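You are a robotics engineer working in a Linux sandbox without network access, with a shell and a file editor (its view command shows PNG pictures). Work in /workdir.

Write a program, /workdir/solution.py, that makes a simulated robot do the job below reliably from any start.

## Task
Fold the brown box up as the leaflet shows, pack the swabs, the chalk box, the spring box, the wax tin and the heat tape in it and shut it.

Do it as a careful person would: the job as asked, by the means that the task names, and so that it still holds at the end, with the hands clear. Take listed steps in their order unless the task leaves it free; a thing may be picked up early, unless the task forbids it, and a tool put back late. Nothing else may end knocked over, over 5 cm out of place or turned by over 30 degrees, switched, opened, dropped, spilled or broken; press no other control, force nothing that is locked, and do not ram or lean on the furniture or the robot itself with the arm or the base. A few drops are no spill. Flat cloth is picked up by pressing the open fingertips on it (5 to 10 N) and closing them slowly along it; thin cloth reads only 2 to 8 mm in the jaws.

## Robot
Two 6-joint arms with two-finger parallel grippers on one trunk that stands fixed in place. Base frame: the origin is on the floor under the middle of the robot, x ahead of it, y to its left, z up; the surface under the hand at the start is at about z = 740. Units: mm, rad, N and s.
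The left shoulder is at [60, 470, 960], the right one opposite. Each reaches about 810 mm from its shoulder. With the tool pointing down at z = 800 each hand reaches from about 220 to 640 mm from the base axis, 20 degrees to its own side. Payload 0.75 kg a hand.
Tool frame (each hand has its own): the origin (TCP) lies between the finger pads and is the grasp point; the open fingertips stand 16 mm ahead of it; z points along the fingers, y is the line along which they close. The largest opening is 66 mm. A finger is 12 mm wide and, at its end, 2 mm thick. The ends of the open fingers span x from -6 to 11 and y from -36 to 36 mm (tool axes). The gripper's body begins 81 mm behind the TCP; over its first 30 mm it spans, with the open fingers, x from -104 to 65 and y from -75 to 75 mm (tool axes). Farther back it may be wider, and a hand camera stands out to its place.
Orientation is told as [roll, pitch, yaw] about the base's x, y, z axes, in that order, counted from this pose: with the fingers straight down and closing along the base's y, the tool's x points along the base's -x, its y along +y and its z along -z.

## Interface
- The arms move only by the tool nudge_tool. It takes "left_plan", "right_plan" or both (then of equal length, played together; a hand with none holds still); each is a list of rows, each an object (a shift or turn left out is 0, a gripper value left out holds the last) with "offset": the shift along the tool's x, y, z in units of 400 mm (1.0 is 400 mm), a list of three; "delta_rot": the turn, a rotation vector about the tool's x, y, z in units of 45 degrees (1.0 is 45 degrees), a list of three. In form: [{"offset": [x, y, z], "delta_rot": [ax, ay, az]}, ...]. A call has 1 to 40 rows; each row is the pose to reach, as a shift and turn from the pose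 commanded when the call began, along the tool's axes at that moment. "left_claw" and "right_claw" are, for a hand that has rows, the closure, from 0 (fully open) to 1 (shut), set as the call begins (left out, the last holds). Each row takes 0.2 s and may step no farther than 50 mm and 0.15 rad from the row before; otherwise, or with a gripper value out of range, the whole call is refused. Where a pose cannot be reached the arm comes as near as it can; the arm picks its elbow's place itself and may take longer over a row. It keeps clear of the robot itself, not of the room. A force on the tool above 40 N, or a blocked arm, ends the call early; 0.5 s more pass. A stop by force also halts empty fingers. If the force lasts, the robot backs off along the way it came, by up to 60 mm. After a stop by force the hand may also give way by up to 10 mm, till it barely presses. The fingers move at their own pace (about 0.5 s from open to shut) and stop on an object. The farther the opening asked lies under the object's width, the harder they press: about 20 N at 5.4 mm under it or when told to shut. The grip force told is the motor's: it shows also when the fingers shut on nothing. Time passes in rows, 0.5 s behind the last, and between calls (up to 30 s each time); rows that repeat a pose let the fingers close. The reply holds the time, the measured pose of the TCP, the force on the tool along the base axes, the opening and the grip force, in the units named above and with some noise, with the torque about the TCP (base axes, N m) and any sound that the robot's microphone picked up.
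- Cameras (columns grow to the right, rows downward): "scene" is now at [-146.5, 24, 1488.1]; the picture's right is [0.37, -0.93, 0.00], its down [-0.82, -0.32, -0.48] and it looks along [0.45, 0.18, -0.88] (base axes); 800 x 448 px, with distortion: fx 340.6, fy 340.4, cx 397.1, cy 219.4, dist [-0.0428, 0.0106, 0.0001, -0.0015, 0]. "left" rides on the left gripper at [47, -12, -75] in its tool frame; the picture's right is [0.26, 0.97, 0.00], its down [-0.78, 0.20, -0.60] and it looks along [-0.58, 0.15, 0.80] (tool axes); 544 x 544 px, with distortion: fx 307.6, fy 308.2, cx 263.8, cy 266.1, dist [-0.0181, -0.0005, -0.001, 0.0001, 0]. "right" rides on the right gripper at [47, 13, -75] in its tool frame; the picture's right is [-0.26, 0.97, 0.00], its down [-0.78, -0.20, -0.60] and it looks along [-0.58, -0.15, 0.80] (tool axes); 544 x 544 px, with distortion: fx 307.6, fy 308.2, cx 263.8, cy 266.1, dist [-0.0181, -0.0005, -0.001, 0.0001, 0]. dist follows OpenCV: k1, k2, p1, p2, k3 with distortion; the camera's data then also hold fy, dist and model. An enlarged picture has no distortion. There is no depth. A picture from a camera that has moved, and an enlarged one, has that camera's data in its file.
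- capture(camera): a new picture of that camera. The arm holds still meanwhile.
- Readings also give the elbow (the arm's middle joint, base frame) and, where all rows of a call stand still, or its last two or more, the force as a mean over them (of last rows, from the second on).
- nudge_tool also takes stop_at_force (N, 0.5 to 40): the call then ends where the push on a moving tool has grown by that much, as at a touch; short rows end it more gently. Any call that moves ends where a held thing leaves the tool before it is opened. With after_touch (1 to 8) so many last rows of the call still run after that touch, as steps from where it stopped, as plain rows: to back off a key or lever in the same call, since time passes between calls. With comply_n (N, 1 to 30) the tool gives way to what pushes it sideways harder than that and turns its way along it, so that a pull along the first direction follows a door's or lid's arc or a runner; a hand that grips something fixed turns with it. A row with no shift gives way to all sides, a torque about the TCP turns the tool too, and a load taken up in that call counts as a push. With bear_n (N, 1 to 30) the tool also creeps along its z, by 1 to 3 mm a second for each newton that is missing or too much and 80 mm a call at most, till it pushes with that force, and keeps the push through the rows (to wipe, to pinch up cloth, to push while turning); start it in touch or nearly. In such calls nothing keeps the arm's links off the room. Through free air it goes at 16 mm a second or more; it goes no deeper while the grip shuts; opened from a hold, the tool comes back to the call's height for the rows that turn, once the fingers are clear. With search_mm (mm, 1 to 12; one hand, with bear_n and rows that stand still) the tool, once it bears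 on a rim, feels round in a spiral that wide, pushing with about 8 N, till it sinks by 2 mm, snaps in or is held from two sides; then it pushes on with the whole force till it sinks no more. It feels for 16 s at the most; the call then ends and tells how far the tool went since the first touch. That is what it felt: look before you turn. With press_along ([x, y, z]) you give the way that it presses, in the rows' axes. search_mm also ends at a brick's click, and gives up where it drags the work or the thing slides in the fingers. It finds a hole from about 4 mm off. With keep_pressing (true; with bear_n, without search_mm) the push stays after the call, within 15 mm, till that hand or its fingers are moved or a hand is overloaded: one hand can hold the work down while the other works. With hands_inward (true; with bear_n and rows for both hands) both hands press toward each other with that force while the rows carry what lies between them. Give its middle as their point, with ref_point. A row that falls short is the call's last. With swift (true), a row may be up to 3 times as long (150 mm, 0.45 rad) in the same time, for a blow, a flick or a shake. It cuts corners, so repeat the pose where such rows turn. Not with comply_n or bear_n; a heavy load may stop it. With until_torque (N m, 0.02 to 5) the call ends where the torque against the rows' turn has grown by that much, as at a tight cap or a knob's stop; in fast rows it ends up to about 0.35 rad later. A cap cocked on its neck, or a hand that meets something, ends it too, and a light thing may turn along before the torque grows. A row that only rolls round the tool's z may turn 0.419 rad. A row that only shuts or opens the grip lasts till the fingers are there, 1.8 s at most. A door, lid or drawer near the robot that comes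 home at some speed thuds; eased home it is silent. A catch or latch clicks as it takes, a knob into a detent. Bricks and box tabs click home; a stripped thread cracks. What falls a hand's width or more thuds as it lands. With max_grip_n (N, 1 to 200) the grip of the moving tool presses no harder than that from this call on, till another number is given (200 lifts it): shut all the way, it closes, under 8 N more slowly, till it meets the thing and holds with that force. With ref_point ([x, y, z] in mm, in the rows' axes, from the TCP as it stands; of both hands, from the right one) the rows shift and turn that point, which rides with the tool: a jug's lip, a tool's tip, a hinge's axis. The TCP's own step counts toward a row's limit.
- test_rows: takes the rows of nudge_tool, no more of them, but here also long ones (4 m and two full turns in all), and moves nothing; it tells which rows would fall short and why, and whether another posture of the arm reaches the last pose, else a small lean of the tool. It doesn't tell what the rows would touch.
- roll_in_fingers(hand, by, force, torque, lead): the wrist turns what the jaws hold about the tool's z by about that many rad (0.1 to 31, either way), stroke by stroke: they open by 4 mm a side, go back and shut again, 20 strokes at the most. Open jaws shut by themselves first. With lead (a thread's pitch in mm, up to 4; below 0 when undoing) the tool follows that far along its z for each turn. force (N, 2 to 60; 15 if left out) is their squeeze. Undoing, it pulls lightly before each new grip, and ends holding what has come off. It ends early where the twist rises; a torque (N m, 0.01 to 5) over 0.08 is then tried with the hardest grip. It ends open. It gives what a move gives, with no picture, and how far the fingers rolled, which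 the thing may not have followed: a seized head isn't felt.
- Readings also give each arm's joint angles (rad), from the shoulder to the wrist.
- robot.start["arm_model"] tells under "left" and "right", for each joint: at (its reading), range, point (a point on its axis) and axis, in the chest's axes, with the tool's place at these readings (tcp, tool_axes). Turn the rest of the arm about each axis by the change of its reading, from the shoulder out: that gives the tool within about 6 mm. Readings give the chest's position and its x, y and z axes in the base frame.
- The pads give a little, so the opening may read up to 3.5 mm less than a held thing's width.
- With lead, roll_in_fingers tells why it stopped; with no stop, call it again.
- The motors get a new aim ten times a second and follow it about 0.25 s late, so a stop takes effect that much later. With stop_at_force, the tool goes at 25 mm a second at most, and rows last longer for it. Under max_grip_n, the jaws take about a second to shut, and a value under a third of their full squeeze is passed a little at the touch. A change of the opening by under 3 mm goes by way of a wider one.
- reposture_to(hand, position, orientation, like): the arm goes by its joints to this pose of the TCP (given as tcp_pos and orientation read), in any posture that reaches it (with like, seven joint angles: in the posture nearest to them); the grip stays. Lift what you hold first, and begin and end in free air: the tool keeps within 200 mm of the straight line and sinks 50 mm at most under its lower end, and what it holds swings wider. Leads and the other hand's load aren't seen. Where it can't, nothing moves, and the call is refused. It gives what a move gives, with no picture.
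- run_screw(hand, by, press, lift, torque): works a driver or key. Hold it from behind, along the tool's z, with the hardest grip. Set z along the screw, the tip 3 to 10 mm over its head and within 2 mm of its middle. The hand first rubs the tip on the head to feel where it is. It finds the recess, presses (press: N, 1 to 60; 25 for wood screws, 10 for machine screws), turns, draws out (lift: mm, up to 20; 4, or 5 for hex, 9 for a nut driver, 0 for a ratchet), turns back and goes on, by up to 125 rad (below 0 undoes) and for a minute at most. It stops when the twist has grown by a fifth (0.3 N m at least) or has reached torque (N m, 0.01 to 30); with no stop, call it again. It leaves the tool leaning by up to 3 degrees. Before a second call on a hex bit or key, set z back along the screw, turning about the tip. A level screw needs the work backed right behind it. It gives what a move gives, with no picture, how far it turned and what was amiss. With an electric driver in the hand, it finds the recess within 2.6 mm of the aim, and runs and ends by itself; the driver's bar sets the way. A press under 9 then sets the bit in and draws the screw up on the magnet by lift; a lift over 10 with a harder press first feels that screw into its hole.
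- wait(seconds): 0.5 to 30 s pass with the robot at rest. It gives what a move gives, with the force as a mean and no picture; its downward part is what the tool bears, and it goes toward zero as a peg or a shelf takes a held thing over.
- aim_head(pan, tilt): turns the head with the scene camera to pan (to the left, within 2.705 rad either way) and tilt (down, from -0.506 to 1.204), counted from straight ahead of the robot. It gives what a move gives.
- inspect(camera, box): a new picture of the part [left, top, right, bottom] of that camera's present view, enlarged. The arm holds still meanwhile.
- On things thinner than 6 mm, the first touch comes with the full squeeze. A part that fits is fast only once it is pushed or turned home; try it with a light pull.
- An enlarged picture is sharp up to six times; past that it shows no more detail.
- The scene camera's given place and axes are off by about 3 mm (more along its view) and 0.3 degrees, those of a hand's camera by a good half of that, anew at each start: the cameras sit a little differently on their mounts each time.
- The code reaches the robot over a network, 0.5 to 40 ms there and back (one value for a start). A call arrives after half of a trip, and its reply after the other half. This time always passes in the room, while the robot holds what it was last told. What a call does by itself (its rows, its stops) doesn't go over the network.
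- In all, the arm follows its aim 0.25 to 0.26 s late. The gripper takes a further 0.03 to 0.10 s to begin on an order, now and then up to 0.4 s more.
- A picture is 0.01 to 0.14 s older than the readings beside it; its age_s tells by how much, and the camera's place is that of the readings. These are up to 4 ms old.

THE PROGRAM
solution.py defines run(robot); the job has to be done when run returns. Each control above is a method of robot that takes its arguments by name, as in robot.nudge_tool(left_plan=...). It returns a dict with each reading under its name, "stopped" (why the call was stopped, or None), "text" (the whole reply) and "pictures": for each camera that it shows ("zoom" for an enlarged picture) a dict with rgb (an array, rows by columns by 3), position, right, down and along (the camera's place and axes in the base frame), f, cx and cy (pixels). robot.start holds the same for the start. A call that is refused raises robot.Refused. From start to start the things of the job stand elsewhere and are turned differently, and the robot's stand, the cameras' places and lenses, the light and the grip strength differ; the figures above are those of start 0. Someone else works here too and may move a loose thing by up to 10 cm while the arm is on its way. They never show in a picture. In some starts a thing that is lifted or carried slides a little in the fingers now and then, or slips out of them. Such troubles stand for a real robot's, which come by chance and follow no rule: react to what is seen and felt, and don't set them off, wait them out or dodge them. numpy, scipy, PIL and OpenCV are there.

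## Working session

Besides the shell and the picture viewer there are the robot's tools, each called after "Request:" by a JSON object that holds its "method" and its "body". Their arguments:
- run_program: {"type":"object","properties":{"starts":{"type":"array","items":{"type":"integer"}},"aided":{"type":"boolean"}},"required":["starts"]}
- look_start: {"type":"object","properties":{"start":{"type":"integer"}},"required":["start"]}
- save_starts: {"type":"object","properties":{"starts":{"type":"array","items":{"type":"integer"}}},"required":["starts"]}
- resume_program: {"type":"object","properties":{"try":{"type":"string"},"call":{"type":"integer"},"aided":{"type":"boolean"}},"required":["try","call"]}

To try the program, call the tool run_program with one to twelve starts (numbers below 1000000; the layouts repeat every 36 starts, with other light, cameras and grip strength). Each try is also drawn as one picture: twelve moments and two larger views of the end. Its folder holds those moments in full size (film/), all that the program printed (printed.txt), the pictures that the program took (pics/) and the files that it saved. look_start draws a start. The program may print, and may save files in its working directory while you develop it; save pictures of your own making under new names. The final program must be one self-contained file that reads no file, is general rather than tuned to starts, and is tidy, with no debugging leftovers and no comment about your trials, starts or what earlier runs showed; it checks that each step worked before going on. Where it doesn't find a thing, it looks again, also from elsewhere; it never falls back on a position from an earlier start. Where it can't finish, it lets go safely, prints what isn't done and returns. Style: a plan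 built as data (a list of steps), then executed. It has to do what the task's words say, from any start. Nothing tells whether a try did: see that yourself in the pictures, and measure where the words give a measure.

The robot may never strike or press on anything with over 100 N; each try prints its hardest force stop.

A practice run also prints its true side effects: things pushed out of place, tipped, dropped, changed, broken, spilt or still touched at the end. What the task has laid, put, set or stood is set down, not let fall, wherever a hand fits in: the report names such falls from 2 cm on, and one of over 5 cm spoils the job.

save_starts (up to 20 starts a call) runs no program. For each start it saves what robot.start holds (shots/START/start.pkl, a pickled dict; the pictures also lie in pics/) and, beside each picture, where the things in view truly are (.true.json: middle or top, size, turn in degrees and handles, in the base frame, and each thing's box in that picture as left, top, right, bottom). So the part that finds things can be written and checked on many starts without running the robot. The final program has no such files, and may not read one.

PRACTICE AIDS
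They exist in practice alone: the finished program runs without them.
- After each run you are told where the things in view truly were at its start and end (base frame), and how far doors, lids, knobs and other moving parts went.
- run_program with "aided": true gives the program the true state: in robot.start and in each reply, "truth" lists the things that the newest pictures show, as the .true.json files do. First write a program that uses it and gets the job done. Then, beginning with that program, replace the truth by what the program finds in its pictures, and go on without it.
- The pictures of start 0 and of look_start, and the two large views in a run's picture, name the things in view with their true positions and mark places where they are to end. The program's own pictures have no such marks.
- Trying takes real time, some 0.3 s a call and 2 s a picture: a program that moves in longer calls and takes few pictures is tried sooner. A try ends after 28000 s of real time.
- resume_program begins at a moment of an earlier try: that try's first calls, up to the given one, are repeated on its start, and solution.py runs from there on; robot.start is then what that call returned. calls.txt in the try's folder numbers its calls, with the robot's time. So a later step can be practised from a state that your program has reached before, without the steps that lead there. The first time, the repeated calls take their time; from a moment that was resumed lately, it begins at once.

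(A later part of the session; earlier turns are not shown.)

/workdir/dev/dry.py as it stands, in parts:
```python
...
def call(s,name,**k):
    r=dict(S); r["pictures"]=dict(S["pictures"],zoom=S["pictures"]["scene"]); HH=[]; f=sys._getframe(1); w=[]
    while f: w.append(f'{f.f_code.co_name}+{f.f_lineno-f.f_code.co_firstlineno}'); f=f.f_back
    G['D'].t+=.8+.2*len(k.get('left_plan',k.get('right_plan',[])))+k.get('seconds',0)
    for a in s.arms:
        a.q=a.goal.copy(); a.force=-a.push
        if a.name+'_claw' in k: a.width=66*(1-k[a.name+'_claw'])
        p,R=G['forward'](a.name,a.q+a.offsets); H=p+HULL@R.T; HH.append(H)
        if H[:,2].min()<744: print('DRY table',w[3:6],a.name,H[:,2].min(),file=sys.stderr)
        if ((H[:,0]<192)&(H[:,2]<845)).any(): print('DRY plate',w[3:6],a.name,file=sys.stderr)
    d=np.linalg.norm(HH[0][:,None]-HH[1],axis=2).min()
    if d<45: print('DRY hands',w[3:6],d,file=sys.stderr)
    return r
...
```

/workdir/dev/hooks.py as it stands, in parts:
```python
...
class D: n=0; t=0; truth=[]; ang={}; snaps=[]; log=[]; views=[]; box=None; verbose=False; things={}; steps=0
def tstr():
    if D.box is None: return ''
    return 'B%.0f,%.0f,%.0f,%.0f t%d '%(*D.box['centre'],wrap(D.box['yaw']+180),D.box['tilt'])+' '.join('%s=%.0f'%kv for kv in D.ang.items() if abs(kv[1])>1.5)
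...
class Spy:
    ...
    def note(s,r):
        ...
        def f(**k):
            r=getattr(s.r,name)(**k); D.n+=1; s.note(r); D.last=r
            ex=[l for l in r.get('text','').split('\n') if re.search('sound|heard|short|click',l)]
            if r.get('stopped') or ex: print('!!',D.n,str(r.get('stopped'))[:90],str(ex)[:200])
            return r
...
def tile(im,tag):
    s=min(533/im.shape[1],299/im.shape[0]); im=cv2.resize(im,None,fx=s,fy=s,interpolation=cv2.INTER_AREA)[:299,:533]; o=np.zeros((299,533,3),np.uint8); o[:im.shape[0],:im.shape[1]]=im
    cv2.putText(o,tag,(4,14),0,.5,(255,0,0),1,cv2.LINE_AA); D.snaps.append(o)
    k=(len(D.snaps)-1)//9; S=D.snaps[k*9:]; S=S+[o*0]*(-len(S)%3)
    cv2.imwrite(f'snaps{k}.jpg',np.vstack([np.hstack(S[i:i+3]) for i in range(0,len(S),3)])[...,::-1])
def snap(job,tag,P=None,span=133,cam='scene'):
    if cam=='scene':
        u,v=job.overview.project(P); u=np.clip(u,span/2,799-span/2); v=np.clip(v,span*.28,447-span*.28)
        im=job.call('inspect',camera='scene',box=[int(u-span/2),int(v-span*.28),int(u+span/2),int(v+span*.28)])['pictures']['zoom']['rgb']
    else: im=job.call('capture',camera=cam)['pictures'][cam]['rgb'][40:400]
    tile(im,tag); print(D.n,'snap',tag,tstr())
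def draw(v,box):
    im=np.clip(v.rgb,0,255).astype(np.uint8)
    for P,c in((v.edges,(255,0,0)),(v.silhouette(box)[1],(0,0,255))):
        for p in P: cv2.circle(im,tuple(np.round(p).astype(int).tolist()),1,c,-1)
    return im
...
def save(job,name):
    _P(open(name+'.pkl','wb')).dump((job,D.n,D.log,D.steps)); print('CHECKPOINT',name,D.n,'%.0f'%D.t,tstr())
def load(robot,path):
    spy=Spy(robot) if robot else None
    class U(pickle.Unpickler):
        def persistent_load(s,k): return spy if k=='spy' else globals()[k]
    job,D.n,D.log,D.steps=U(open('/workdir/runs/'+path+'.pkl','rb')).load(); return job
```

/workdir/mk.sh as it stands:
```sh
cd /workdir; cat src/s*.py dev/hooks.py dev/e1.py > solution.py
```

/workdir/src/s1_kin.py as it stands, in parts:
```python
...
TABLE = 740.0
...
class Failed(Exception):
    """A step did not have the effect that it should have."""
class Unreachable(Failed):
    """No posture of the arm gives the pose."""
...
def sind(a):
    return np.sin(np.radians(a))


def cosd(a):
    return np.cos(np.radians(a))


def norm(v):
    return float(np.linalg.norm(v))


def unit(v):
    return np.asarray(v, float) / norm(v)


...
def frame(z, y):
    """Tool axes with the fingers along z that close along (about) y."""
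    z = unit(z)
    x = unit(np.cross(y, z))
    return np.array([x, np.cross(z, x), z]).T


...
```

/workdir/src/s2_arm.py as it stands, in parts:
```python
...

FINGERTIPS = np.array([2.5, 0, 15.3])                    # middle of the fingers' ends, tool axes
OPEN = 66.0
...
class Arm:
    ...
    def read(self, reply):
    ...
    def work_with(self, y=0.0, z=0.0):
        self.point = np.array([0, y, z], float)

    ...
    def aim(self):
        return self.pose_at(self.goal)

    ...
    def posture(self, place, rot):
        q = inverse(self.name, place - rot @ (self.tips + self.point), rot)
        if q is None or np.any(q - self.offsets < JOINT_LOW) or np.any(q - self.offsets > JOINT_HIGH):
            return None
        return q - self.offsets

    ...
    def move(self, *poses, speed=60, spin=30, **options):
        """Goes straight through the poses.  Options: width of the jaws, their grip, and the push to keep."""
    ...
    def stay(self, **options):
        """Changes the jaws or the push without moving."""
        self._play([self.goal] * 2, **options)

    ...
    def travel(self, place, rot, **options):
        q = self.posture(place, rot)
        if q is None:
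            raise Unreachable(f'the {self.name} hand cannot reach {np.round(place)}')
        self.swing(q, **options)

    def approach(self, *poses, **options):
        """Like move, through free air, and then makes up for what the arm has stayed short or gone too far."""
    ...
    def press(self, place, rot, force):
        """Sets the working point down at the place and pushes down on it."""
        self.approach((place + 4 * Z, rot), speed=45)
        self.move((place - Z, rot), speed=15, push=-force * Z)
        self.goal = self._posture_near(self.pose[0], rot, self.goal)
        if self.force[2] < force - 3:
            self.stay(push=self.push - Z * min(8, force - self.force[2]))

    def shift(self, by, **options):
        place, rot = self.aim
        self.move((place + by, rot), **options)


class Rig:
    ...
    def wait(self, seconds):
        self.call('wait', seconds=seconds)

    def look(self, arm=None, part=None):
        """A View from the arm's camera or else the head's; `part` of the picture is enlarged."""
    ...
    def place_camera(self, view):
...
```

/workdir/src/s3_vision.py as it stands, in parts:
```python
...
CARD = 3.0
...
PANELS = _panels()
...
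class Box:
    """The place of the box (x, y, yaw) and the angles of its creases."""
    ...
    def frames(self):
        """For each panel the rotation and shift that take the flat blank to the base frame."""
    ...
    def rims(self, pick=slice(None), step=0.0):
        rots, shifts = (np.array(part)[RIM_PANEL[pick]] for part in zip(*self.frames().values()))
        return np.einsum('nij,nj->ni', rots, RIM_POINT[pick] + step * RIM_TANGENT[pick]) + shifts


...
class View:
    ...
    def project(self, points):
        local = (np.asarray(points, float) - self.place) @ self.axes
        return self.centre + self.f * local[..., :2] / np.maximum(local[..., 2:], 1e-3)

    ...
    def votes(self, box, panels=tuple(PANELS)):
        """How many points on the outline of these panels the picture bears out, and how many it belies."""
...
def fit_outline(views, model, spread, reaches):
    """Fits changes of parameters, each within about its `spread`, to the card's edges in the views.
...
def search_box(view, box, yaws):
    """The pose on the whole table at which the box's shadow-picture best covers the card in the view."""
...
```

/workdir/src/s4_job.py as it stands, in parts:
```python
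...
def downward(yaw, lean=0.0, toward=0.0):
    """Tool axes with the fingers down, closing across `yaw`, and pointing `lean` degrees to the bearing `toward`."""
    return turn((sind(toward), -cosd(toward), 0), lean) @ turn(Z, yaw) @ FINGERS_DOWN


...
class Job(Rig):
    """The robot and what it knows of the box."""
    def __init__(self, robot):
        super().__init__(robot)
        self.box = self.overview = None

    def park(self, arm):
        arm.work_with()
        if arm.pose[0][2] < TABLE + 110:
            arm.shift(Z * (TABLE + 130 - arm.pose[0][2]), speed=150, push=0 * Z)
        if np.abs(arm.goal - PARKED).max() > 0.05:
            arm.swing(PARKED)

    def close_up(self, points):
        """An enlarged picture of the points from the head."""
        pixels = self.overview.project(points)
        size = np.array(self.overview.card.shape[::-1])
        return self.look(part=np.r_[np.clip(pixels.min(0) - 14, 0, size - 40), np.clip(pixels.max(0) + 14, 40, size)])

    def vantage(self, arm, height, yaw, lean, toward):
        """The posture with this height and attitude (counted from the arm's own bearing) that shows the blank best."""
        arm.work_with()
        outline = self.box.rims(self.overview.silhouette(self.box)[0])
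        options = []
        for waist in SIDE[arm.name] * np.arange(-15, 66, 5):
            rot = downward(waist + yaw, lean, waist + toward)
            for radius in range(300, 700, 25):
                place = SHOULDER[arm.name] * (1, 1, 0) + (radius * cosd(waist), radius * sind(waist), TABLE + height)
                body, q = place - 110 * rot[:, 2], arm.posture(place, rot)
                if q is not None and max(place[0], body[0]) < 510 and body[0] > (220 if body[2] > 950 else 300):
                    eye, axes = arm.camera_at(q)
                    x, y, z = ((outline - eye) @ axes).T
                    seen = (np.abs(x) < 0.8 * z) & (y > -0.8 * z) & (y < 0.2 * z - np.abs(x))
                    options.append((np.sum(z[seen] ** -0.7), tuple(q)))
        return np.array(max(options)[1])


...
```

View /tmp/a.png

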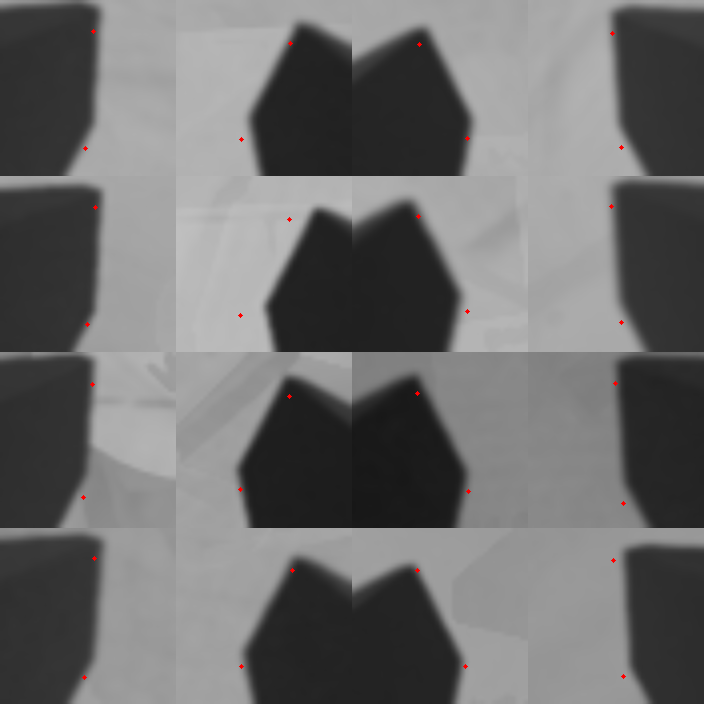

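```bash
cd /workdir; sed -i 's/FINGERTIPS = np.array(\[2.5, 0, 15.3\])/FINGERTIPS = np.array([3.8, 0, 15.3])/' src/s2_arm.py
python3 - <<'E'
s=open('src/s4_job.py').read()
s=s.replace('''    def vantage(''','''    def track(self, arm=None, unsure=()):
        """Measures the box anew from the head and the arm's hand, also the angles of its raised panels.

        The panels in `unsure` may stand far from their expected angles.  Returns how far the box has moved.
        """
        before = self.box
        views = [self.close_up(before.rims())] + ([self.look(arm)] if arm else [])
        for again in (False, True):
            self.box = self._fitted(views, unsure)
            good, bad = sum(view.votes(self.box) for view in views)
            if good > 60 + 2.5 * bad:
                return float(np.linalg.norm(self.box.rims() - before.rims(), axis=1).mean())
            if not again:
                pose = search_box(self.look(), before, before.pose[2] + np.arange(-45, 46, 3))[1]
                self.box = Box(pose, before.angles)
                views[0] = self.close_up(self.box.rims())
        raise Failed('the box does not look as it should')

    def _fitted(self, views, unsure):
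        box = self.box
        names = [name for name, angle in box.angles.items() if name in unsure or angle > 5 and name != 'wall top']

        def model(change):
            self.place_camera(views[0])
            views[0].place = views[0].place + np.r_[change[3:5], 0]
            return Box(box.pose + change[:3], {**box.angles, **{n: box.angles[n] + c for n, c in zip(names, change[5:])}})

        spread = [15, 15, 5, 1.5, 1.5] + [25 if name in unsure else 2 for name in names]
        change, deviation = fit_outline(views, model, spread, (14, 10, 7, 5, 3, 2, 1.5, 1))
        self.doubt = dict(zip(names, deviation[5:]))
        return model(change)

    def vantage(''').replace("        self.box = self.overview = None\n","        self.box = self.overview = None\n        self.doubt = {}\n")
open('src/s4_job.py','w').write(s)
E
cat > src/s5_fold.py <<'E'
# ---------------------------------------------------------------- folding

SIDES_POSE = (414, -212, 0)        # here the right hand reaches both side walls
PACKING_POSE = (390, -95, 8)       # here the left hand reaches the front wall and the floor


def check(holds, complaint):
    if not holds:
        raise Failed(complaint)


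def easiest(arm, place, rot):
    """The tool axes, or the same with the fingers swapped, whichever twists the wrist less."""
    options = [(abs(q[5]), k) for k in (1, -1) for q in [arm.posture(place, rot * (k, k, 1))] if q is not None]
    if not options:
        raise Unreachable(f'the {arm.name} hand cannot reach {np.round(place)}')
    return rot * (min(options)[1], min(options)[1], 1)


def hover(job, arm, pose_for, width=OPEN):
    """Goes to pose_for() and measures the box from there; follows it if it has been moved meanwhile."""
    for _ in range(3):
        arm.travel(*pose_for(), width=width)
        if job.track(arm) < 15:
            return
    raise Failed('the box does not stay in its place')


def pin(job, arm, x, y, lean, toward, force=22):
    """Holds a flat part of the box down with both fingertips, side by side across the box."""
    def pose(z):
        yaw = job.box.pose[2] + toward
        return job.box.at(x, y, z), downward(yaw, lean, yaw)

    arm.work_with()
    hover(job, arm, lambda: pose(80))
    arm.press(*pose(CARD + 5 * sind(lean)), force)


def lift_off(arm, height=80):
    arm.shift(Z * (TABLE + height - arm.aim[0][2]), speed=120, push=0 * Z)


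def slide_blank(job):
    """Slides the flat box, with two fingertips on its middle, to where the far side wall is in reach."""
    arm = job.right
    for _ in range(4):
        way = np.r_[SIDES_POSE[:2] - job.box.pose[:2], 0] - X * (8 + 0.9 * max(job.box.pose[2], 0))
        if abs(way[0]) < 14 and abs(way[1]) < 25:
            return
        pin(job, arm, 0, -70, 0, 0, force=16)
        arm.shift(way, push=arm.push + 3 * unit(way))
        lift_off(arm)
        job.box.pose[:2] += way[:2]
        job.track(arm)
    raise Failed('the flat box does not slide into reach')


class Crease:
    """The right hand's work on an outer panel that is hinged to a part lying flat.

    Places are (out, up) from the crease; a roll tilts the hand about the crease, over the flat part.
    """

    def __init__(self, job, name, spot, length):
        self.job, self.arm, self.name, self.spot, self.length = job, job.right, name, np.r_[spot, 0], length
        self.arm.work_with()
        self.side = 1
        self.side = np.sign(easiest(self.arm, self.at(0, 20), self.rot(0))[:, 1] @ self.out)

    @property
    def out(self):
        return self.job.box.rot @ PANELS[self.name][2]

    @property
    def angle(self):
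        angles = self.job.box.angles
        return angles[self.name] + (angles['wall top'] if self.name == 'inner wall' else 0)

    def at(self, out, up):
        return self.job.box.at(*self.spot) + self.out * out + Z * up

    def rot(self, roll):
        return frame(self.out * sind(roll) - Z * cosd(roll), self.side * (self.out * cosd(roll) + Z * sind(roll)))

    def pose(self, out, up, roll):
        return self.at(out, up), self.rot(roll)

    def measure(self, expected):
        names = ('wall top', 'inner wall') if self.name == 'inner wall' else (self.name,)
        self.job.box.angles.update(dict.fromkeys(names, expected / len(names)))
        self.job.track(self.arm, (self.name,))

    def prise(self):
        """One fingertip holds the flat part down while the other takes the panel up by its cut edge."""
        arm = self.arm
        arm.work_with()
        arm.press(*self.pose(self.length + 3 - OPEN / 2, 1.8, -2), 24)
        arm.shift(-3 * self.out, width=45, push=arm.push - 4 * self.out, grip=13)
        arm.work_with(-self.side * (arm.width / 2 + 1))
        heel = arm.aim[0]
        arm.move((heel, self.rot(18)), spin=20)
        self.job.wait(1)
        arm.move((heel, self.rot(-2.5)), width=OPEN, spin=20)
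        arm.move((heel - self.out, self.rot(-1.5)), width=40, grip=9)
        arm.move((heel - 6 * self.out, self.rot(42)), spin=25)
        self.job.wait(1)
        arm.move((heel + 6 * Z, self.rot(40)), push=0 * Z)
        arm.work_with()
        arm.move(self.pose(self.length - 25, 45, 0), width=OPEN, grip=200, spin=40)
        self.measure(31)

    def grip(self):
        """Takes the raised panel between the jaws; the working point is then on the crease."""
        arm, height = self.arm, self.length * sind(self.angle)
        if self.angle > 60:
            up = self.length - 22
            arm.approach(self.pose(5, up, -10))
            arm.stay(width=0)
        else:
            out, up = self.length * cosd(self.angle) - 0.27 * height + 4, self.length - height + 3
            arm.work_with(self.side * (out / 2 + 5))
            arm.approach(self.pose(out + 11, 35, -15), self.pose(out + 3, 12, -15), self.pose(out, 3, -15), width=out + 11)
            arm.work_with()
            arm.stay(width=0)
            arm.move(self.pose(8, up, -10), speed=30)
        check(arm.width > 1, f'the {self.name} is not between the jaws')
        arm.work_with(z=up)

    def let_go(self):
        self.arm.work_with()
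        self.arm.move(self.pose(-5, self.length - 5, 10), self.pose(-15, 90, 0), width=OPEN, spin=40, push=0 * Z)


def fold_panel(job, name, spot, length, carry_to, hold):
    """Raises an outer panel, carries the box by it to a pose, and bends it far enough over to stay up."""
    crease, arm = Crease(job, name, spot, length), job.right
    hover(job, arm, lambda: crease.pose(length - 30, 80, 0))
    for _ in range(3):
        if crease.angle < 22:
            crease.prise()
    check(crease.angle >= 22, f'the {name} does not come up')
    crease.grip()
    job.box.pose = np.array(carry_to, float)
    arm.approach(crease.pose(0, 2.5, 0))
    arm.move(crease.pose(0, 2.5, 48))
    job.wait(hold)
    arm.move(crease.pose(0, 2.5, 0), spin=40)
    crease.let_go()
    crease.measure(78)
    check(crease.angle > 65, f'the {name} does not stay up')


E
cat >> dev/hooks.py <<'E'
_track0=Job.track
def _track1(job,*p,**k):
    n=len(D.views)
    try: return _track0(job,*p,**k)
    finally:
        V=D.views[n:]
        print(D.n,'%.0f'%D.t,'track',job.box.pose,' '.join('%s=%.0f(%.0f)'%(''.join(w[0] for w in k.split()),job.box.angles[k],v) for k,v in job.doubt.items()),*[v.votes(job.box) for v in V],'|',tstr())
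        if D.verbose>1:
            for v in V: tile(draw(v,job.box),str(D.n))
Job.track=_track1
def steps(job,plan,upto=99):
    job.robot.note(job.robot.start)
    for k,(f,*args) in list(enumerate(plan))[D.steps:upto]:
        try: f(job,*args)
        except Failed as e: print('FAILED',k,f.__name__,e); snap(job,'failed',job.box.at(0,0),220); save(job,'fail'); return
        D.steps=k+1; save(job,f'c{k+1}')
E
cat > dev/e1.py <<'E'
PLAN=[(find_blank,),(calibrate,),(slide_blank,),(fold_panel,'far side',(106.5,-40),48.2,SIDES_POSE,8),(fold_panel,'near side',(-106.5,-40),48.2,SIDES_POSE,8)]
def run(robot):
    job=load(robot,'043_start23/cal'); D.steps=2; D.verbose=2; job.doubt={}
    for a in job.arms: a.tips[0]=3.8
    steps(job,PLAN)
E
sh mk.sh; python3 dev/dry.py 23 v | grep -E "FAILED|dry"
```

```text
dry ok 135 s 16 views
```

Request:
{"method": "resume_program", "body": {"try": "043_start23", "call": 46, "aided": true}}

```text
start 23: the program ran to its end; ended at 108 s after 24 calls; force stops 0; side effects: none; picture: runs/044_start23/film.png
truly, at the start (base frame, mm): brown box middle [437.0, -215.0, 741.0], turned -172.0 degrees; swabs middle [480.0, 182.0, 750.0], turned 115.0 degrees; brown box inside top [438.0, -217.0, 743.0], turned -172.0 degrees; chalk box middle [384.0, 276.0, 749.0], turned -116.0 degrees; spring box middle [562.0, 44.0, 750.0], turned -142.0 degrees; wax tin middle [440.0, 73.0, 750.0], turned 112.0 degrees; heat tape middle [288.0, 33.0, 749.0], turned 78.0 degrees; brown box right front ear middle [290.0, -113.0, 741.0], turned to -0.0 degrees (shut 90.0, open 0.0); brown box front wall middle [420.0, -96.0, 741.0], turned to -0.0 degrees (shut 90.0, open 0.0); brown box wall top middle [416.0, -69.0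, 741.0], turned to -0.0 degrees (shut 90.0, open 0.0); brown box right side middle [308.0, -234.0, 741.0], turned to 0.0 degrees (shut 90.0, open 0.0); brown box inner wall middle [412.0, -42.0, 741.0], turned to 0.0 degrees (shut 90.0, open 0.0); brown box left front ear middle [549.0, -75.0, 741.0], turned to -0.0 degrees (shut 90.0, open 0.0); brown box right back ear middle [326.0, -353.0, 741.0], turned to 0.0 degrees (shut 90.0, open 0.0); brown box back wall middle [455.0, -335.0, 741.0], turned to -0.0 degrees (shut 90.0, open 0.0); brown box left side middle [567.0, -196.0, 741.0], turned to 0.0 degrees (shut 90.0, open 0.0)
truly, at the end (base frame, mm): brown box middle [391.0, -219.0, 741.0], turned -171.0 degrees; swabs middle [480.0, 182.0, 750.0], turned 115.0 degrees; brown box inside top [391.0, -221.0, 743.0], turned -171.0 degrees; chalk box middle [384.0, 276.0, 749.0], turned -116.0 degrees; spring box middle [562.0, 44.0, 750.0], turned -142.0 degrees; wax tin middle [440.0, 73.0, 750.0], turned 112.0 degrees; heat tape middle [288.0, 33.0, 749.0], turned 78.0 degrees; brown box left side middle [516.0, -198.0, 755.0], turned to 33.3 degrees (shut 90.0, open 0.0); brown box left back ear middle [536.0, -317.0, 755.0], turned to 0.1 degrees (shut 90.0, open 0.0); brown box back wall middle [411.0, -338.0, 741.0], turned to -0.0 degrees (shut 90.0, open 0.0); brown box left front ear middle [496.0, -78.0, 755.0], turned to -0.0 degrees (shut 90.0, open 0.0); brown box front wall middle [371.0, -100.0, 742.0], turned to 0.1 degrees (shut 90.0, open 0.0); brown box left lid wing middle [550.0, -436.0, 742.0], turned to 0.0 degrees (shut 90.0, open 0.0); brown box wall top middle [367.0, -73.0, 742.0], turned to -0.0 degrees (shut 90.0, open 0.0);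 brown box lid middle [430.0, -452.0, 741.0], turned to 0.0 degrees (shut 90.0, open 0.0); brown box inner wall middle [362.0, -47.0, 742.0], turned to -0.0 degrees (shut 90.0, open 0.0)
truly, parts that move: brown box right front ear turns from 90 (shut) to 0 (open) degrees: -0 at the start, -0 to -0 on the way, -0 at the end; brown box front wall turns from 90 (shut) to 0 (open) degrees: -0 at the start, -0 to 0.3 on the way, 0.1 at the end; brown box wall top turns from 90 (shut) to 0 (open) degrees: -0 at the start, -0 to -0 on the way, -0 at the end; brown box right side turns from 90 (shut) to 0 (open) degrees: 0 at the start, 0 to 0.1 on the way, 0.1 at the end; brown box inner wall turns from 90 (shut) to 0 (open) degrees: 0 at the start, 0 to 0 on the way, -0 at the end; brown box left front ear turns from 90 (shut) to 0 (open) degrees: -0 at the start, -0 to -0 on the way, -0 at the end; brown box right back ear turns from 90 (shut) to 0 (open) degrees: 0 at the start, 0 to 0.1 on the way, 0.1 at the end; brown box back wall turns from 90 (shut) to 0 (open) degrees: -0 at the start, -0 to 0.2 on the way, -0 at the end
47 74 hover+3 r e [0.6 1.1 0.2] z80.2 w 65.9 F [-8 -4  2] B437,-215,741,8 t0 
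49 74 track [ 430.4 -216.     8.4]  [428  11] [107   2] | B437,-215,741,8 t0 
50 77 pin+8 r e [-0.1  1.2 -0. ] z7.0 w 65.9 F [2 1 4] B437,-215,741,8 t0 
51 79 pin+8 r e [-2.   0.1  0.5] z2.5 w 65.9 F [-8 -3 17] B437,-215,741,8 t0 
52 80 slide_blank+8 r e [ 5.1 -4.   0.2] z2.6 w 65.5 F [13  2 12] B411,-215,741,9 t0 
53 82 lift_off+1 r e [-2.7 -1.3 -6.1] z73.9 w 65.9 F [ 0  0 -7] B407,-215,741,9 t0 
55 82 track [ 400.3 -215.8    9. ]  [421   6] [105   2] | B407,-215,741,9 t0 
CHECKPOINT c3 55 82 B407,-215,741,9 t0 
56 86 hover+3 r e [ 1.9 -0.1  0.8] z80.8 w 65.9 F [-14  -7   0] B407,-215,741,9 t0 
58 86 track [ 400.5 -214.4    9. ]  [494   9] [147   2] | B407,-215,741,9 t0 
59 89 prise+4 r e [2.4 0.9 2.3] z8.1 w 65.9 F [-7 -3  4] B407,-215,741,9 t0 
60 90 prise+4 r e [ 0.6 -0.1 -1.2] z4.6 w 65.9 F [-1  0  3] B407,-215,741,9 t0 
61 92 prise+4 r e [-0.4 -0.9  0.1] z0.9 w 65.5 F [ 4  1 24] B407,-215,741,9 t0 
62 93 prise+5 r e [1.4 0.6 0.3] z1.2 w 62.8 F [19  8 22] B407,-215,741,9 t0 
63 95 prise+8 r e [-0.1  0.1 -0. ] z2.0 w 60.8 F [13  7 23] B406,-215,741,9 t0 fS=27
65 99 prise+10 r e [-1.6 -0.5  0.4] z2.4 w 65.1 F [-6 -4 23] B403,-217,741,9 t0 fS=9
66 101 prise+11 r e [-1.6 -0.4  0.3] z2.3 w 62.0 F [14  5 24] B403,-217,741,9 t0 fS=10
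67 105 prise+12 r e [ 0.5  0.  -1.7] z0.4 w 53.4 F [12  2 15] B402,-217,741,9 t0 fS=65
!! 69 stopped in row 4 (right hand): the held thing left the tool; the commanded pose is now the []
69 108 prise+14 r e [0. 0. 0.] z1.6 w 40.2 F [3 1 0] B391,-219,741,9 t0 fS=33
FAILED 3 fold_panel a move ended early: stopped in row 4 (right hand): the held thing left the tool; the commanded pose is now the measured one
70 snap failed B391,-219,741,9 t0 fS=33
CHECKPOINT fail 70 108 B391,-219,741,9 t0 fS=33
```

```bash
cd /workdir; python3 - <<'E'
s=open('src/s5_fold.py').read()
s=s.replace("arm.move((heel + 6 * Z, self.rot(40)), push=0 * Z)","arm.move((heel + 8 * Z, self.rot(25)), width=OPEN, push=0 * Z)").replace("45, 0), width=OPEN, grip=200","45, 0), grip=200")
s+='''def fold_ears(job):
    """The left hand holds the front flap down while the right sweeps the four ears inward."""
    arm = job.right
    pin(job, job.left, 0, 178, 35, -90)
    for side, end in (('near', 'back'), ('far', 'back'), ('far', 'front'), ('near', 'front')):
        name = f'{side} {end} ear'
        behind_ear = np.r_[np.sign(PANELS[name][1][:2]) * (153, 126), -9]

        def pose(angle, up=0):
            rot, shift = Box(job.box.pose, {**job.box.angles, name: angle}).frames()[name]
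            return rot @ behind_ear + shift + up * Z, downward(30 * (side == 'far'), 22 * (end == 'front'), 60)

        start = job.box.angles[name] - 18
        arm.work_with(z=-17)
        hover(job, arm, lambda: pose(start, 45), width=0)
        arm.approach(pose(start))
        arm.move(*[pose(angle) for angle in np.linspace(start, 148, 12)], speed=45)
        job.wait(1.5)
        arm.move(*[pose(angle) for angle in (130, 110, 90, 70)], pose(60, 50), speed=80)
        job.box.angles[name] = 78
    job.track(arm)
    lift_off(job.left)
    job.park(job.left)


'''
open('src/s5_fold.py','w').write(s)
E
cat > dev/e1.py <<'E'
PLAN=[(find_blank,),(calibrate,),(slide_blank,),(fold_panel,'far side',(106.5,-40),48.2,SIDES_POSE,8),(fold_panel,'near side',(-106.5,-40),48.2,SIDES_POSE,8),(fold_ears,)]
def run(robot):
    job=load(robot,'044_start23/c3'); D.verbose=1
    steps(job,PLAN)
E
sh mk.sh; python3 dev/dry.py 23 v | grep -E "FAILED|dry"
```

```text
dry ok 202 s 24 viewsDRY hands ['travel+4', 'hover+3', 'fold_ears+14'] 35.620197547392856
DRY hands ['track+6', '_track1+2', 'hover+4'] 35.620197547392856
DRY hands ['_track1+2', 'hover+4', 'fold_ears+14'] 35.620197547392856
DRY hands ['approach+2', 'fold_ears+15', 'steps+3'] 35.99621563430957
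DRY hands ['fold_ears+18', 'steps+3', 'run+2'] 25.579186536271724
```

```bash
cd /workdir; python3 - <<'E'
import pickle,cv2,numpy as np,sys
sys.path.insert(0,'dev'); from base0 import *
L=dict(pickle.load(open('runs/006_start2/log.pkl','rb'))); I=[]
for k in('grip1_0','grip1_90'):
    r=L[k]; c=r['pictures']['zoom']; im=c['rgb'].copy(); im=(255*(im/255.)**.6).astype(np.uint8)
    p,R=fk('right',q6(r['right_joint angles'])+np.radians([-1.21,-0.75,0.9,2.78,-1.12,-1.98]))
    for a in range(-100,101,50):
        for z in range(0,-201,-50):
            P=(0,a,z) if k[-2:]=='_0' else (a,0,z)
            cv2.circle(im,tuple(project(c,p+R@P).astype(int).tolist()),2,(255,0,0) if a>=0 else (0,0,255),-1)
    I.append(im)
cv2.imwrite('/tmp/a.jpg',np.hstack(I)[...,::-1])
E
```

```text
(no output)
```

View /tmp/a.jpg

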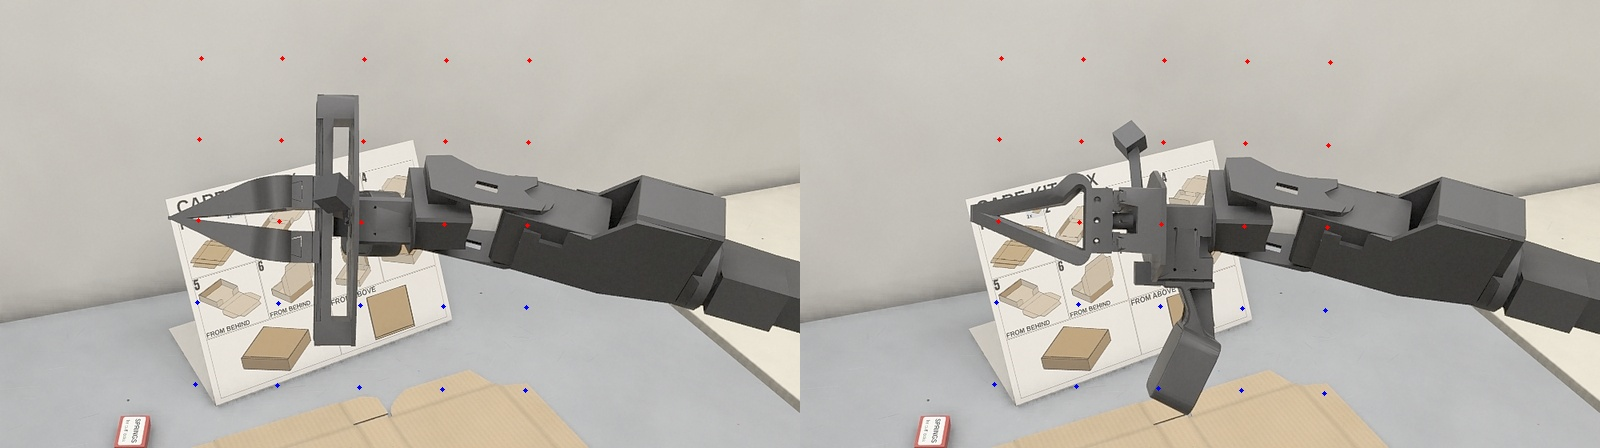

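```bash
cd /workdir; python3 - <<'E'
import re
s=open('dev/dry.py').read()
s=re.sub(r"HULL=.*\n","""def _b(*r): return np.stack(np.meshgrid(*[np.linspace(a,b,2+int(abs(b-a)/10)) for a,b in r]),-1).reshape(-1,3)
HULL=np.vstack([_b((-27,27),(-27,27),(-45,-75)),_b((-33,22),(-75,75),(-80,-108)),_b((-110,-35),(-25,25),(-92,-135)),_b((40,65),(-25,25),(-70,-92)),_b((-35,35),(-35,35),(-108,-230))])
from scipy.spatial import cKDTree
""",s)
s=s.replace("d=np.linalg.norm(HH[0][:,None]-HH[1],axis=2).min()","d=cKDTree(HH[0]).query(HH[1])[0].min()").replace("d<45","d<25")
s=s.replace("        if ((H[:,0]<192)","        if (H[:,0]-.3*(H[:,2]-740)).max()>612: print('DRY leaflet',w[3:6],(H[:,0]-.3*(H[:,2]-740)).max(),file=sys.stderr)\n        if ((H[:,0]<192)")
open('dev/dry.py','w').write(s)
s=open('src/s5_fold.py').read()
s=s.replace("downward(30 * (side == 'far'), 22 * (end == 'front'), 60)","downward(10 if side == 'far' else -15, 32 * (end == 'front'), 70)")
open('src/s5_fold.py','w').write(s)
E
sh mk.sh; python3 dev/dry.py 23 v | grep -E "FAILED|dry"
```

```text
dry ok 202 s 24 viewsDRY plate ['approach+2', 'grip+10', 'fold_panel+8'] right
DRY plate ['grip+12', 'fold_panel+8', 'steps+3'] right
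DRY leaflet ['travel+4', 'hover+3', 'fold_ears+14'] 612.333026510616
DRY leaflet ['track+6', '_track1+2', 'hover+4'] 612.333026510616
DRY leaflet ['_track1+2', 'hover+4', 'fold_ears+14'] 612.333026510616
DRY leaflet ['approach+2', 'fold_ears+15', 'steps+3'] 625.8330494814837
```

Request:
{"method": "resume_program", "body": {"try": "044_start23", "call": 55, "aided": true}}

```text
start 23: the program ran to its end; ended at 207 s after 71 calls; force stops 1, the hardest at 40 N; side effects: kit box inner is still touched; kit box right back ear is still touched; picture: runs/045_start23/film.png
truly, at the start (base frame, mm): brown box middle [437.0, -215.0, 741.0], turned -172.0 degrees; swabs middle [480.0, 182.0, 750.0], turned 115.0 degrees; brown box inside top [438.0, -217.0, 743.0], turned -172.0 degrees; chalk box middle [384.0, 276.0, 749.0], turned -116.0 degrees; spring box middle [562.0, 44.0, 750.0], turned -142.0 degrees; wax tin middle [440.0, 73.0, 750.0], turned 112.0 degrees; heat tape middle [288.0, 33.0, 749.0], turned 78.0 degrees; brown box right front ear middle [290.0, -113.0, 741.0], turned to -0.0 degrees (shut 90.0, open 0.0); brown box front wall middle [420.0, -96.0, 741.0], turned to -0.0 degrees (shut 90.0, open 0.0); brown box wall top middle [416.0, -69.0, 741.0], turned to -0.0 degrees (shut 90.0, open 0.0); brown box right side middle [308.0, -234.0, 741.0], turned to 0.0 degrees (shut 90.0, open 0.0); brown box inner wall middle [412.0, -42.0, 741.0], turned to 0.0 degrees (shut 90.0, open 0.0); brown box left front ear middle [549.0, -75.0, 741.0], turned to -0.0 degrees (shut 90.0, open 0.0); brown box right back ear middle [326.0, -353.0, 741.0], turned to 0.0 degrees (shut 90.0, open 0.0); brown box back wall middle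 [455.0, -335.0, 741.0], turned to -0.0 degrees (shut 90.0, open 0.0); brown box left side middle [567.0, -196.0, 741.0], turned to 0.0 degrees (shut 90.0, open 0.0)
truly, at the end (base frame, mm): brown box middle [434.0, -215.0, 742.0], turned -176.0 degrees; swabs middle [480.0, 182.0, 750.0], turned 115.0 degrees; brown box inside top [434.0, -217.0, 743.0], turned -176.0 degrees; chalk box middle [384.0, 276.0, 749.0], turned -116.0 degrees; spring box middle [562.0, 44.0, 750.0], turned -142.0 degrees; wax tin middle [440.0, 73.0, 750.0], turned 112.0 degrees; heat tape middle [288.0, 33.0, 749.0], turned 78.0 degrees; brown box inner wall middle [422.0, -41.0, 741.0], turned to 0.1 degrees (shut 90.0, open 0.0); brown box right back ear middle [344.0, -342.0, 764.0], turned to 6.3 degrees (shut 90.0, open 0.0); brown box wall top middle [424.0, -67.0, 742.0], turned to -0.1 degrees (shut 90.0, open 0.0); brown box front wall middle [426.0, -95.0, 742.0], turned to -0.0 degrees (shut 90.0, open 0.0); brown box right side middle [333.0, -222.0, 765.0], turned to 104.4 degrees (shut 90.0, open 0.0); brown box back wall middle [442.0, -336.0, 742.0], turned to 0.0 degrees (shut 90.0, open 0.0); brown box right front ear middle [325.0, -100.0, 765.0], turned to -1.2 degrees (shut 90.0, open 0.0); brown box left front ear middle [537.0, -86.0, 765.0], turned to -1.2 degrees (shut 90.0, open 0.0); brown box right lid wing middle [329.0, -462.0, 742.0], turned to 0.7 degrees (shut 90.0, open 0.0)
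truly, parts that move: brown box right front ear turns from 90 (shut) to 0 (open) degrees: -0 at the start, -2.5 to 0.7 on the way, -1.2 at the end; brown box front wall turns from 90 (shut) to 0 (open) degrees: -0 at the start, -0 to 1.2 on the way, -0 at the end; brown box wall top turns from 90 (shut) to 0 (open) degrees: -0 at the start, -0.1 to -0 on the way, -0.1 at the end; brown box right side turns from 90 (shut) to 0 (open) degrees: 0 at the start, 0 to 136.2 on the way, 104.4 at the end; brown box inner wall turns from 90 (shut) to 0 (open) degrees: 0 at the start, 0 to 0.1 on the way, 0.1 at the end; brown box left front ear turns from 90 (shut) to 0 (open) degrees: -0 at the start, -2 to -0 on the way, -1.2 at the end; brown box right back ear turns from 90 (shut) to 0 (open) degrees: 0 at the start, -2.6 to 6.3 on the way, 6.3 at the end; brown box back wall turns from 90 (shut) to 0 (open) degrees: -0 at the start, -1.6 to 0.2 on the way, 0 at the end
,-216,741,-1 t0 nS=32 fS=80
101 162 track [ 422.5 -213.6   -0.5] ns=30(1) fs=82(1) [390   7] [135   5] | B427,-216,741,-1 t0 nS=32 fS=80
102 165 grip+10 r e [ 1.2  0.9 -0.5] z2.5 w 50.7 F [-4 -4  4] B427,-216,741,-1 t0 nS=32 fS=80
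103 166 grip+10 r e [ 0.1 -0.1  0.4] z3.4 w 50.7 F [ 4  6 -6] B427,-216,741,-1 t0 nS=32 fS=80
104 167 grip+12 r e [11.2  1.7 12.7] z22.1 w 4.3 F [ 3 -4 14] B437,-217,741,-1 t0 nS=62 fS=80
105 169 grip+13 r e [3.  2.3 2.3] z29.7 w 2.0 F [-1 -2 -7] B429,-216,744,-1 t1 nS=76 fS=80
106 170 fold_panel+10 r e [2.4 0.7 0.7] z3.2 w 2.0 F [-6 -5  2] B424,-216,744,-1 t1 nS=86 fS=80
107 171 fold_panel+10 r e [0.8 0.5 0.4] z2.9 w 2.0 F [-4 -7  2] B422,-216,744,-1 t1 nS=88 fS=80
108 174 fold_panel+11 r e [ 0.3 -1.1  2.2] z4.7 w 2.0 F [-10  -4   5] B424,-215,743,1 t1 nS=136 fS=80
110 185 fold_panel+13 r e [-1.  -1.4  0.3] z2.8 w 2.0 F [ 8  6 -6] B419,-216,744,1 t1 nS=90 fS=80 BW=-2
111 187 let_go+2 r e [-1.4 -0.3 -0.3] z89.7 w 65.9 F [ 8  7 -4] B419,-216,742,1 t0 nS=80 fS=80
113 187 track [ 413.6 -213.8    0.5] ns=80(0) fs=81(1) [411   4] [171  11] | B419,-216,742,1 t0 nS=80 fS=80
CHECKPOINT c5 113 187 B419,-216,742,1 t0 nS=80 fS=80
114 192 hover+3 l e [ 2.2 -1.3  1.5] z81.5 w 65.9 F [-9 10  3] B419,-216,742,1 t0 nS=80 fS=80
116 192 track [ 413.6 -216.3    0.4] ns=80(0) fs=81(0) [371   2] [244  13] | B419,-216,742,1 t0 nS=80 fS=80
117 195 pin+8 l e [1.1 0.2 1.5] z11.4 w 65.9 F [-8 10  6] B419,-216,742,1 t0 nS=80 fS=80
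118 196 pin+8 l e [ 1.1 -1.3  1. ] z10.8 w 65.9 F [ 1 -1  2] B419,-216,742,1 t0 nS=80 fS=80
119 196 pin+8 l e [-0.8  0.2 -1.2] z8.7 w 65.9 F [ 1 -1  2] B419,-216,742,1 t0 nS=80 fS=80
120 198 pin+8 l e [-1.3  0.8  0.8] z5.7 w 65.9 F [ 4 -2 23] B419,-216,742,1 t0 nS=80 fS=80
121 202 hover+3 r e [-0.1 -2.2  0.3] z89.1 w 0.0 F [ 8  5 -3] B419,-216,742,1 t0 nS=80
123 202 track [ 414.2 -217.6    0.5] ns=80(2) fs=81(1) [335   5] [77  0] | B419,-216,742,1 t0 nS=80
124 204 fold_ears+15 r e [-0.1 -0.6 -0.4] z43.3 w 0.0 F [2 2 5] B419,-216,742,1 t0 nS=80
!! 125 stopped in row 10 (left hand): the force on the tool passed its limit at 40 N (the reading []
125 207 fold_ears+16 r e [0. 0. 0.] z49.2 w 0.0 F [ 8  4 -3] B434,-215,741,4 t0 nS=104 nB=6
FAILED 5 fold_ears a move ended early: stopped in row 10 (left hand): the force on the tool passed its limit at 40 N (the readings are from after the stop); the commanded pose is now the measured one
126 snap failed B434,-215,742,4 t0 nS=104 nB=6
CHECKPOINT fail 126 207 B434,-215,742,4 t0 nS=104 nB=6
```

```bash
cd /workdir; head -36 runs/045_start23/printed.txt | tail -25 | cut -c1-150; python3 -c "
import cv2,glob
a=cv2.imread('runs/045_start23/snaps0.jpg')[:,:533]; f=sorted(glob.glob('runs/045_start23/film/*')); b=cv2.imread(f[-1]); print(b.shape); b=cv2.resize(b,(int(b.shape[1]*299/b.shape[0]),299)); cv2.imwrite('/tmp/a.jpg',cv2.hconcat([a,b]))"
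```

```text
70 109 prise+14 r e [-0.2  1.8  3.3] z13.3 w 65.9 F [-10  -6   3] B396,-219,741,10 t0 fS=33
71 111 prise+16 r e [-0.7  1.  -1.9] z43.1 w 65.9 F [-14  -7   1] B396,-219,741,10 t0 fS=33
73 111 track [ 388.2 -217.4    9.7] fs=31(1) [482   7] [123   4] | B396,-219,741,10 t0 fS=33
74 114 grip+10 r e [-1.6  0.1 -1.1] z1.9 w 49.9 F [3 2 4] B396,-219,741,10 t0 fS=33
75 115 grip+10 r e [ 0.   1.4 -0.5] z2.5 w 49.9 F [-17  -8   2] B396,-219,741,10 t0 fS=33
76 116 grip+12 r e [1.6 3.4 8.2] z17.5 w 10.5 F [-5 -3 14] B393,-219,741,10 t0 fS=50
77 118 grip+13 r e [-0.   0.1 -0.5] z25.9 w 2.0 F [18  9 -5] B399,-219,743,9 t0 fS=78
78 119 fold_panel+10 r e [-1.4  0.2 -1.3] z1.2 w 2.0 F [16  8 -5] B417,-218,743,1 t1 fS=87
79 120 fold_panel+10 r e [ 0.1 -0.7 -0.8] z1.7 w 2.0 F [11  6 -6] B419,-218,744,1 t1 fS=88
80 124 fold_panel+11 r e [-3.3  0.6 -1.8] z0.7 w 2.0 F [3 1 4] B412,-215,742,0 t0 fS=135
82 137 fold_panel+13 r e [ 1.2  0.1 -0.6] z1.9 w 2.0 F [-13  -6   3] B421,-217,744,0 t1 fS=90
83 139 let_go+2 r e [2.7 0.3 3.5] z93.5 w 65.9 F [-13  -6   0] B421,-217,742,0 t0 fS=80
85 139 track [ 416.  -214.8   -0.3] fs=82(0) [545   7] [125   7] | B421,-217,742,0 t0 fS=80
CHECKPOINT c4 85 139 B421,-217,742,0 t0 fS=80
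86 141 hover+3 r e [ 2.3 -0.  -0.4] z79.6 w 65.9 F [ 8  7 -2] B421,-217,742,0 t0 fS=80
88 141 track [ 415.5 -215.1   -0.2] fs=81(0) [484   5] [171   4] | B421,-217,742,0 t0 fS=80
89 144 prise+4 r e [-0.5 -0.3 -0.5] z5.3 w 65.9 F [2 2 4] B421,-217,742,0 t0 fS=80
90 146 prise+4 r e [-2.2 -2.3  0.3] z1.1 w 65.5 F [-4 -4 25] B421,-217,741,0 t0 fS=80
91 147 prise+5 r e [-0.5 -0.   0.3] z1.3 w 60.1 F [-5  0 24] B421,-216,741,0 t0 fS=80
92 150 prise+8 r e [-0.3 -0.1  0.2] z2.4 w 58.5 F [-10  -3  20] B421,-216,741,0 t0 nS=26 fS=80
94 153 prise+10 r e [-1.9 -0.  -0.1] z2.1 w 65.1 F [-3  4 24] B422,-216,741,0 t0 nS=8 fS=80
95 154 prise+11 r e [-0.5 -0.1  0.1] z2.3 w 59.3 F [-6 -1 20] B422,-216,741,0 t0 nS=9 fS=80
96 157 prise+12 r e [-3.5  0.2 -1.4] z0.8 w 51.5 F [-13  -5  23] B422,-216,741,0 t0 nS=64 fS=80
98 161 prise+14 r e [ 1.3  0.4 -2.8] z7.3 w 65.5 F [10  6 -6] B427,-216,741,-1 t0 nS=32 fS=80
99 162 prise+16 r e [-0.1 -0.4  1.1] z46.1 w 65.5 F [ 7  6 -5] B427,-216,741,-1 t0 nS=32 fS=80
(400, 640, 3)
```

View /tmp/a.jpg

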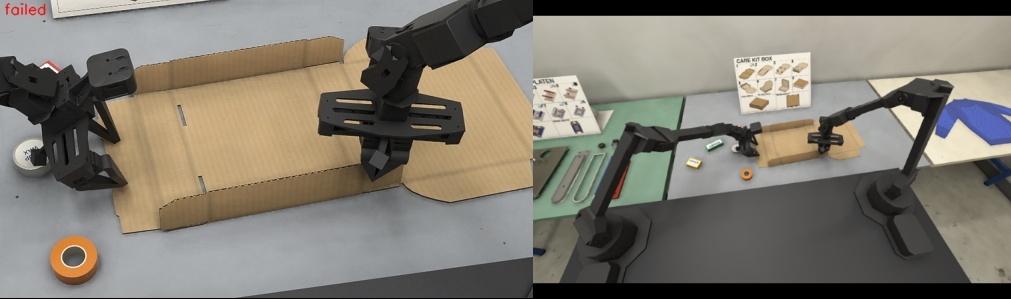

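```bash
cd /workdir; python3 - <<'E'
s=open('src/s5_fold.py').read()
s=s[:s.index('def fold_ears')]
s+='''def fold_ear(job, name):
    """Takes an upright ear between the jaws and turns it inward about its crease."""
    arm, (across, along) = job.right, np.sign(PANELS[name][1][:2])

    def pose(angle, up=24):
        way = job.box.rot @ (-across * sind(angle), along * cosd(angle), 0)
        return job.box.at(108 * across, 93.2 * along, up) + 34 * way, frame(way * 0.14 - Z, np.cross(way, Z))

    start = job.box.angles[name]
    arm.work_with()
    hover(job, arm, lambda: pose(start, 85), width=38)
    arm.approach(pose(start))
    arm.stay(width=0)
    check(arm.width > 1, f'the {name} is not between the jaws')
    arm.move(*[pose(angle) for angle in np.linspace(start, 146, 12)], spin=42)
    job.wait(1.5)
    check(arm.width > 1, f'the {name} has slipped from the jaws')
    arm.move(*[pose(angle) for angle in np.linspace(135, 85, 5)], spin=42)
    job.box.angles[name] = 80
    arm.move(pose(85, 85), width=38, speed=90)


def fold_ears(job, side):
    """The left hand holds the front flap down while the right folds the two ears of one side wall."""
    pin(job, job.left, 40 if side == 'near' else -40, 180, 35, -90)
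    for end in ('back', 'front'):
        fold_ear(job, f'{side} {end} ear')
    job.right.shift(-90 * Y, speed=150)
    lift_off(job.left)


'''
s=s.replace("toward, force=22)","toward, force=17)")
open('src/s5_fold.py','w').write(s)
E
cat > dev/e1.py <<'E'
PLAN=[(find_blank,),(calibrate,),(slide_blank,),(fold_panel,'far side',(106.5,-40),48.2,SIDES_POSE,8),(fold_panel,'near side',(-106.5,-40),48.2,SIDES_POSE,8),(fold_ears,'near'),(fold_ears,'far'),
 (lambda j:j.park(j.left),),(fold_panel,'inner wall',(-15,148),48.7,PACKING_POSE,3)]
def run(robot):
    job=load(robot,'045_start23/c5'); D.verbose=1
    steps(job,PLAN); snap(job,'end',job.box.at(0,0),220)
E
sh mk.sh; python3 dev/dry.py 23 v | grep -E "FAILED|dry"
```

```text
FAILED 5 fold_ears the right hand cannot reach [ 335. -290.  764.]
dry ok 20 s 4 views
```

```bash
cd /workdir; python3 - <<'E'
s=open('src/s5_fold.py').read()
s=s.replace("frame(way * 0.14 - Z, np.cross(way, Z))","frame(way * 0.18 - Z, across * np.cross(way, Z))").replace("40 if side == 'near' else -40","58 if side == 'near' else -40")
open('src/s5_fold.py','w').write(s)
E
sh mk.sh; python3 dev/dry.py 23 v | grep -E "FAILED|dry"
```

```text
dry ok 188 s 18 views
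```

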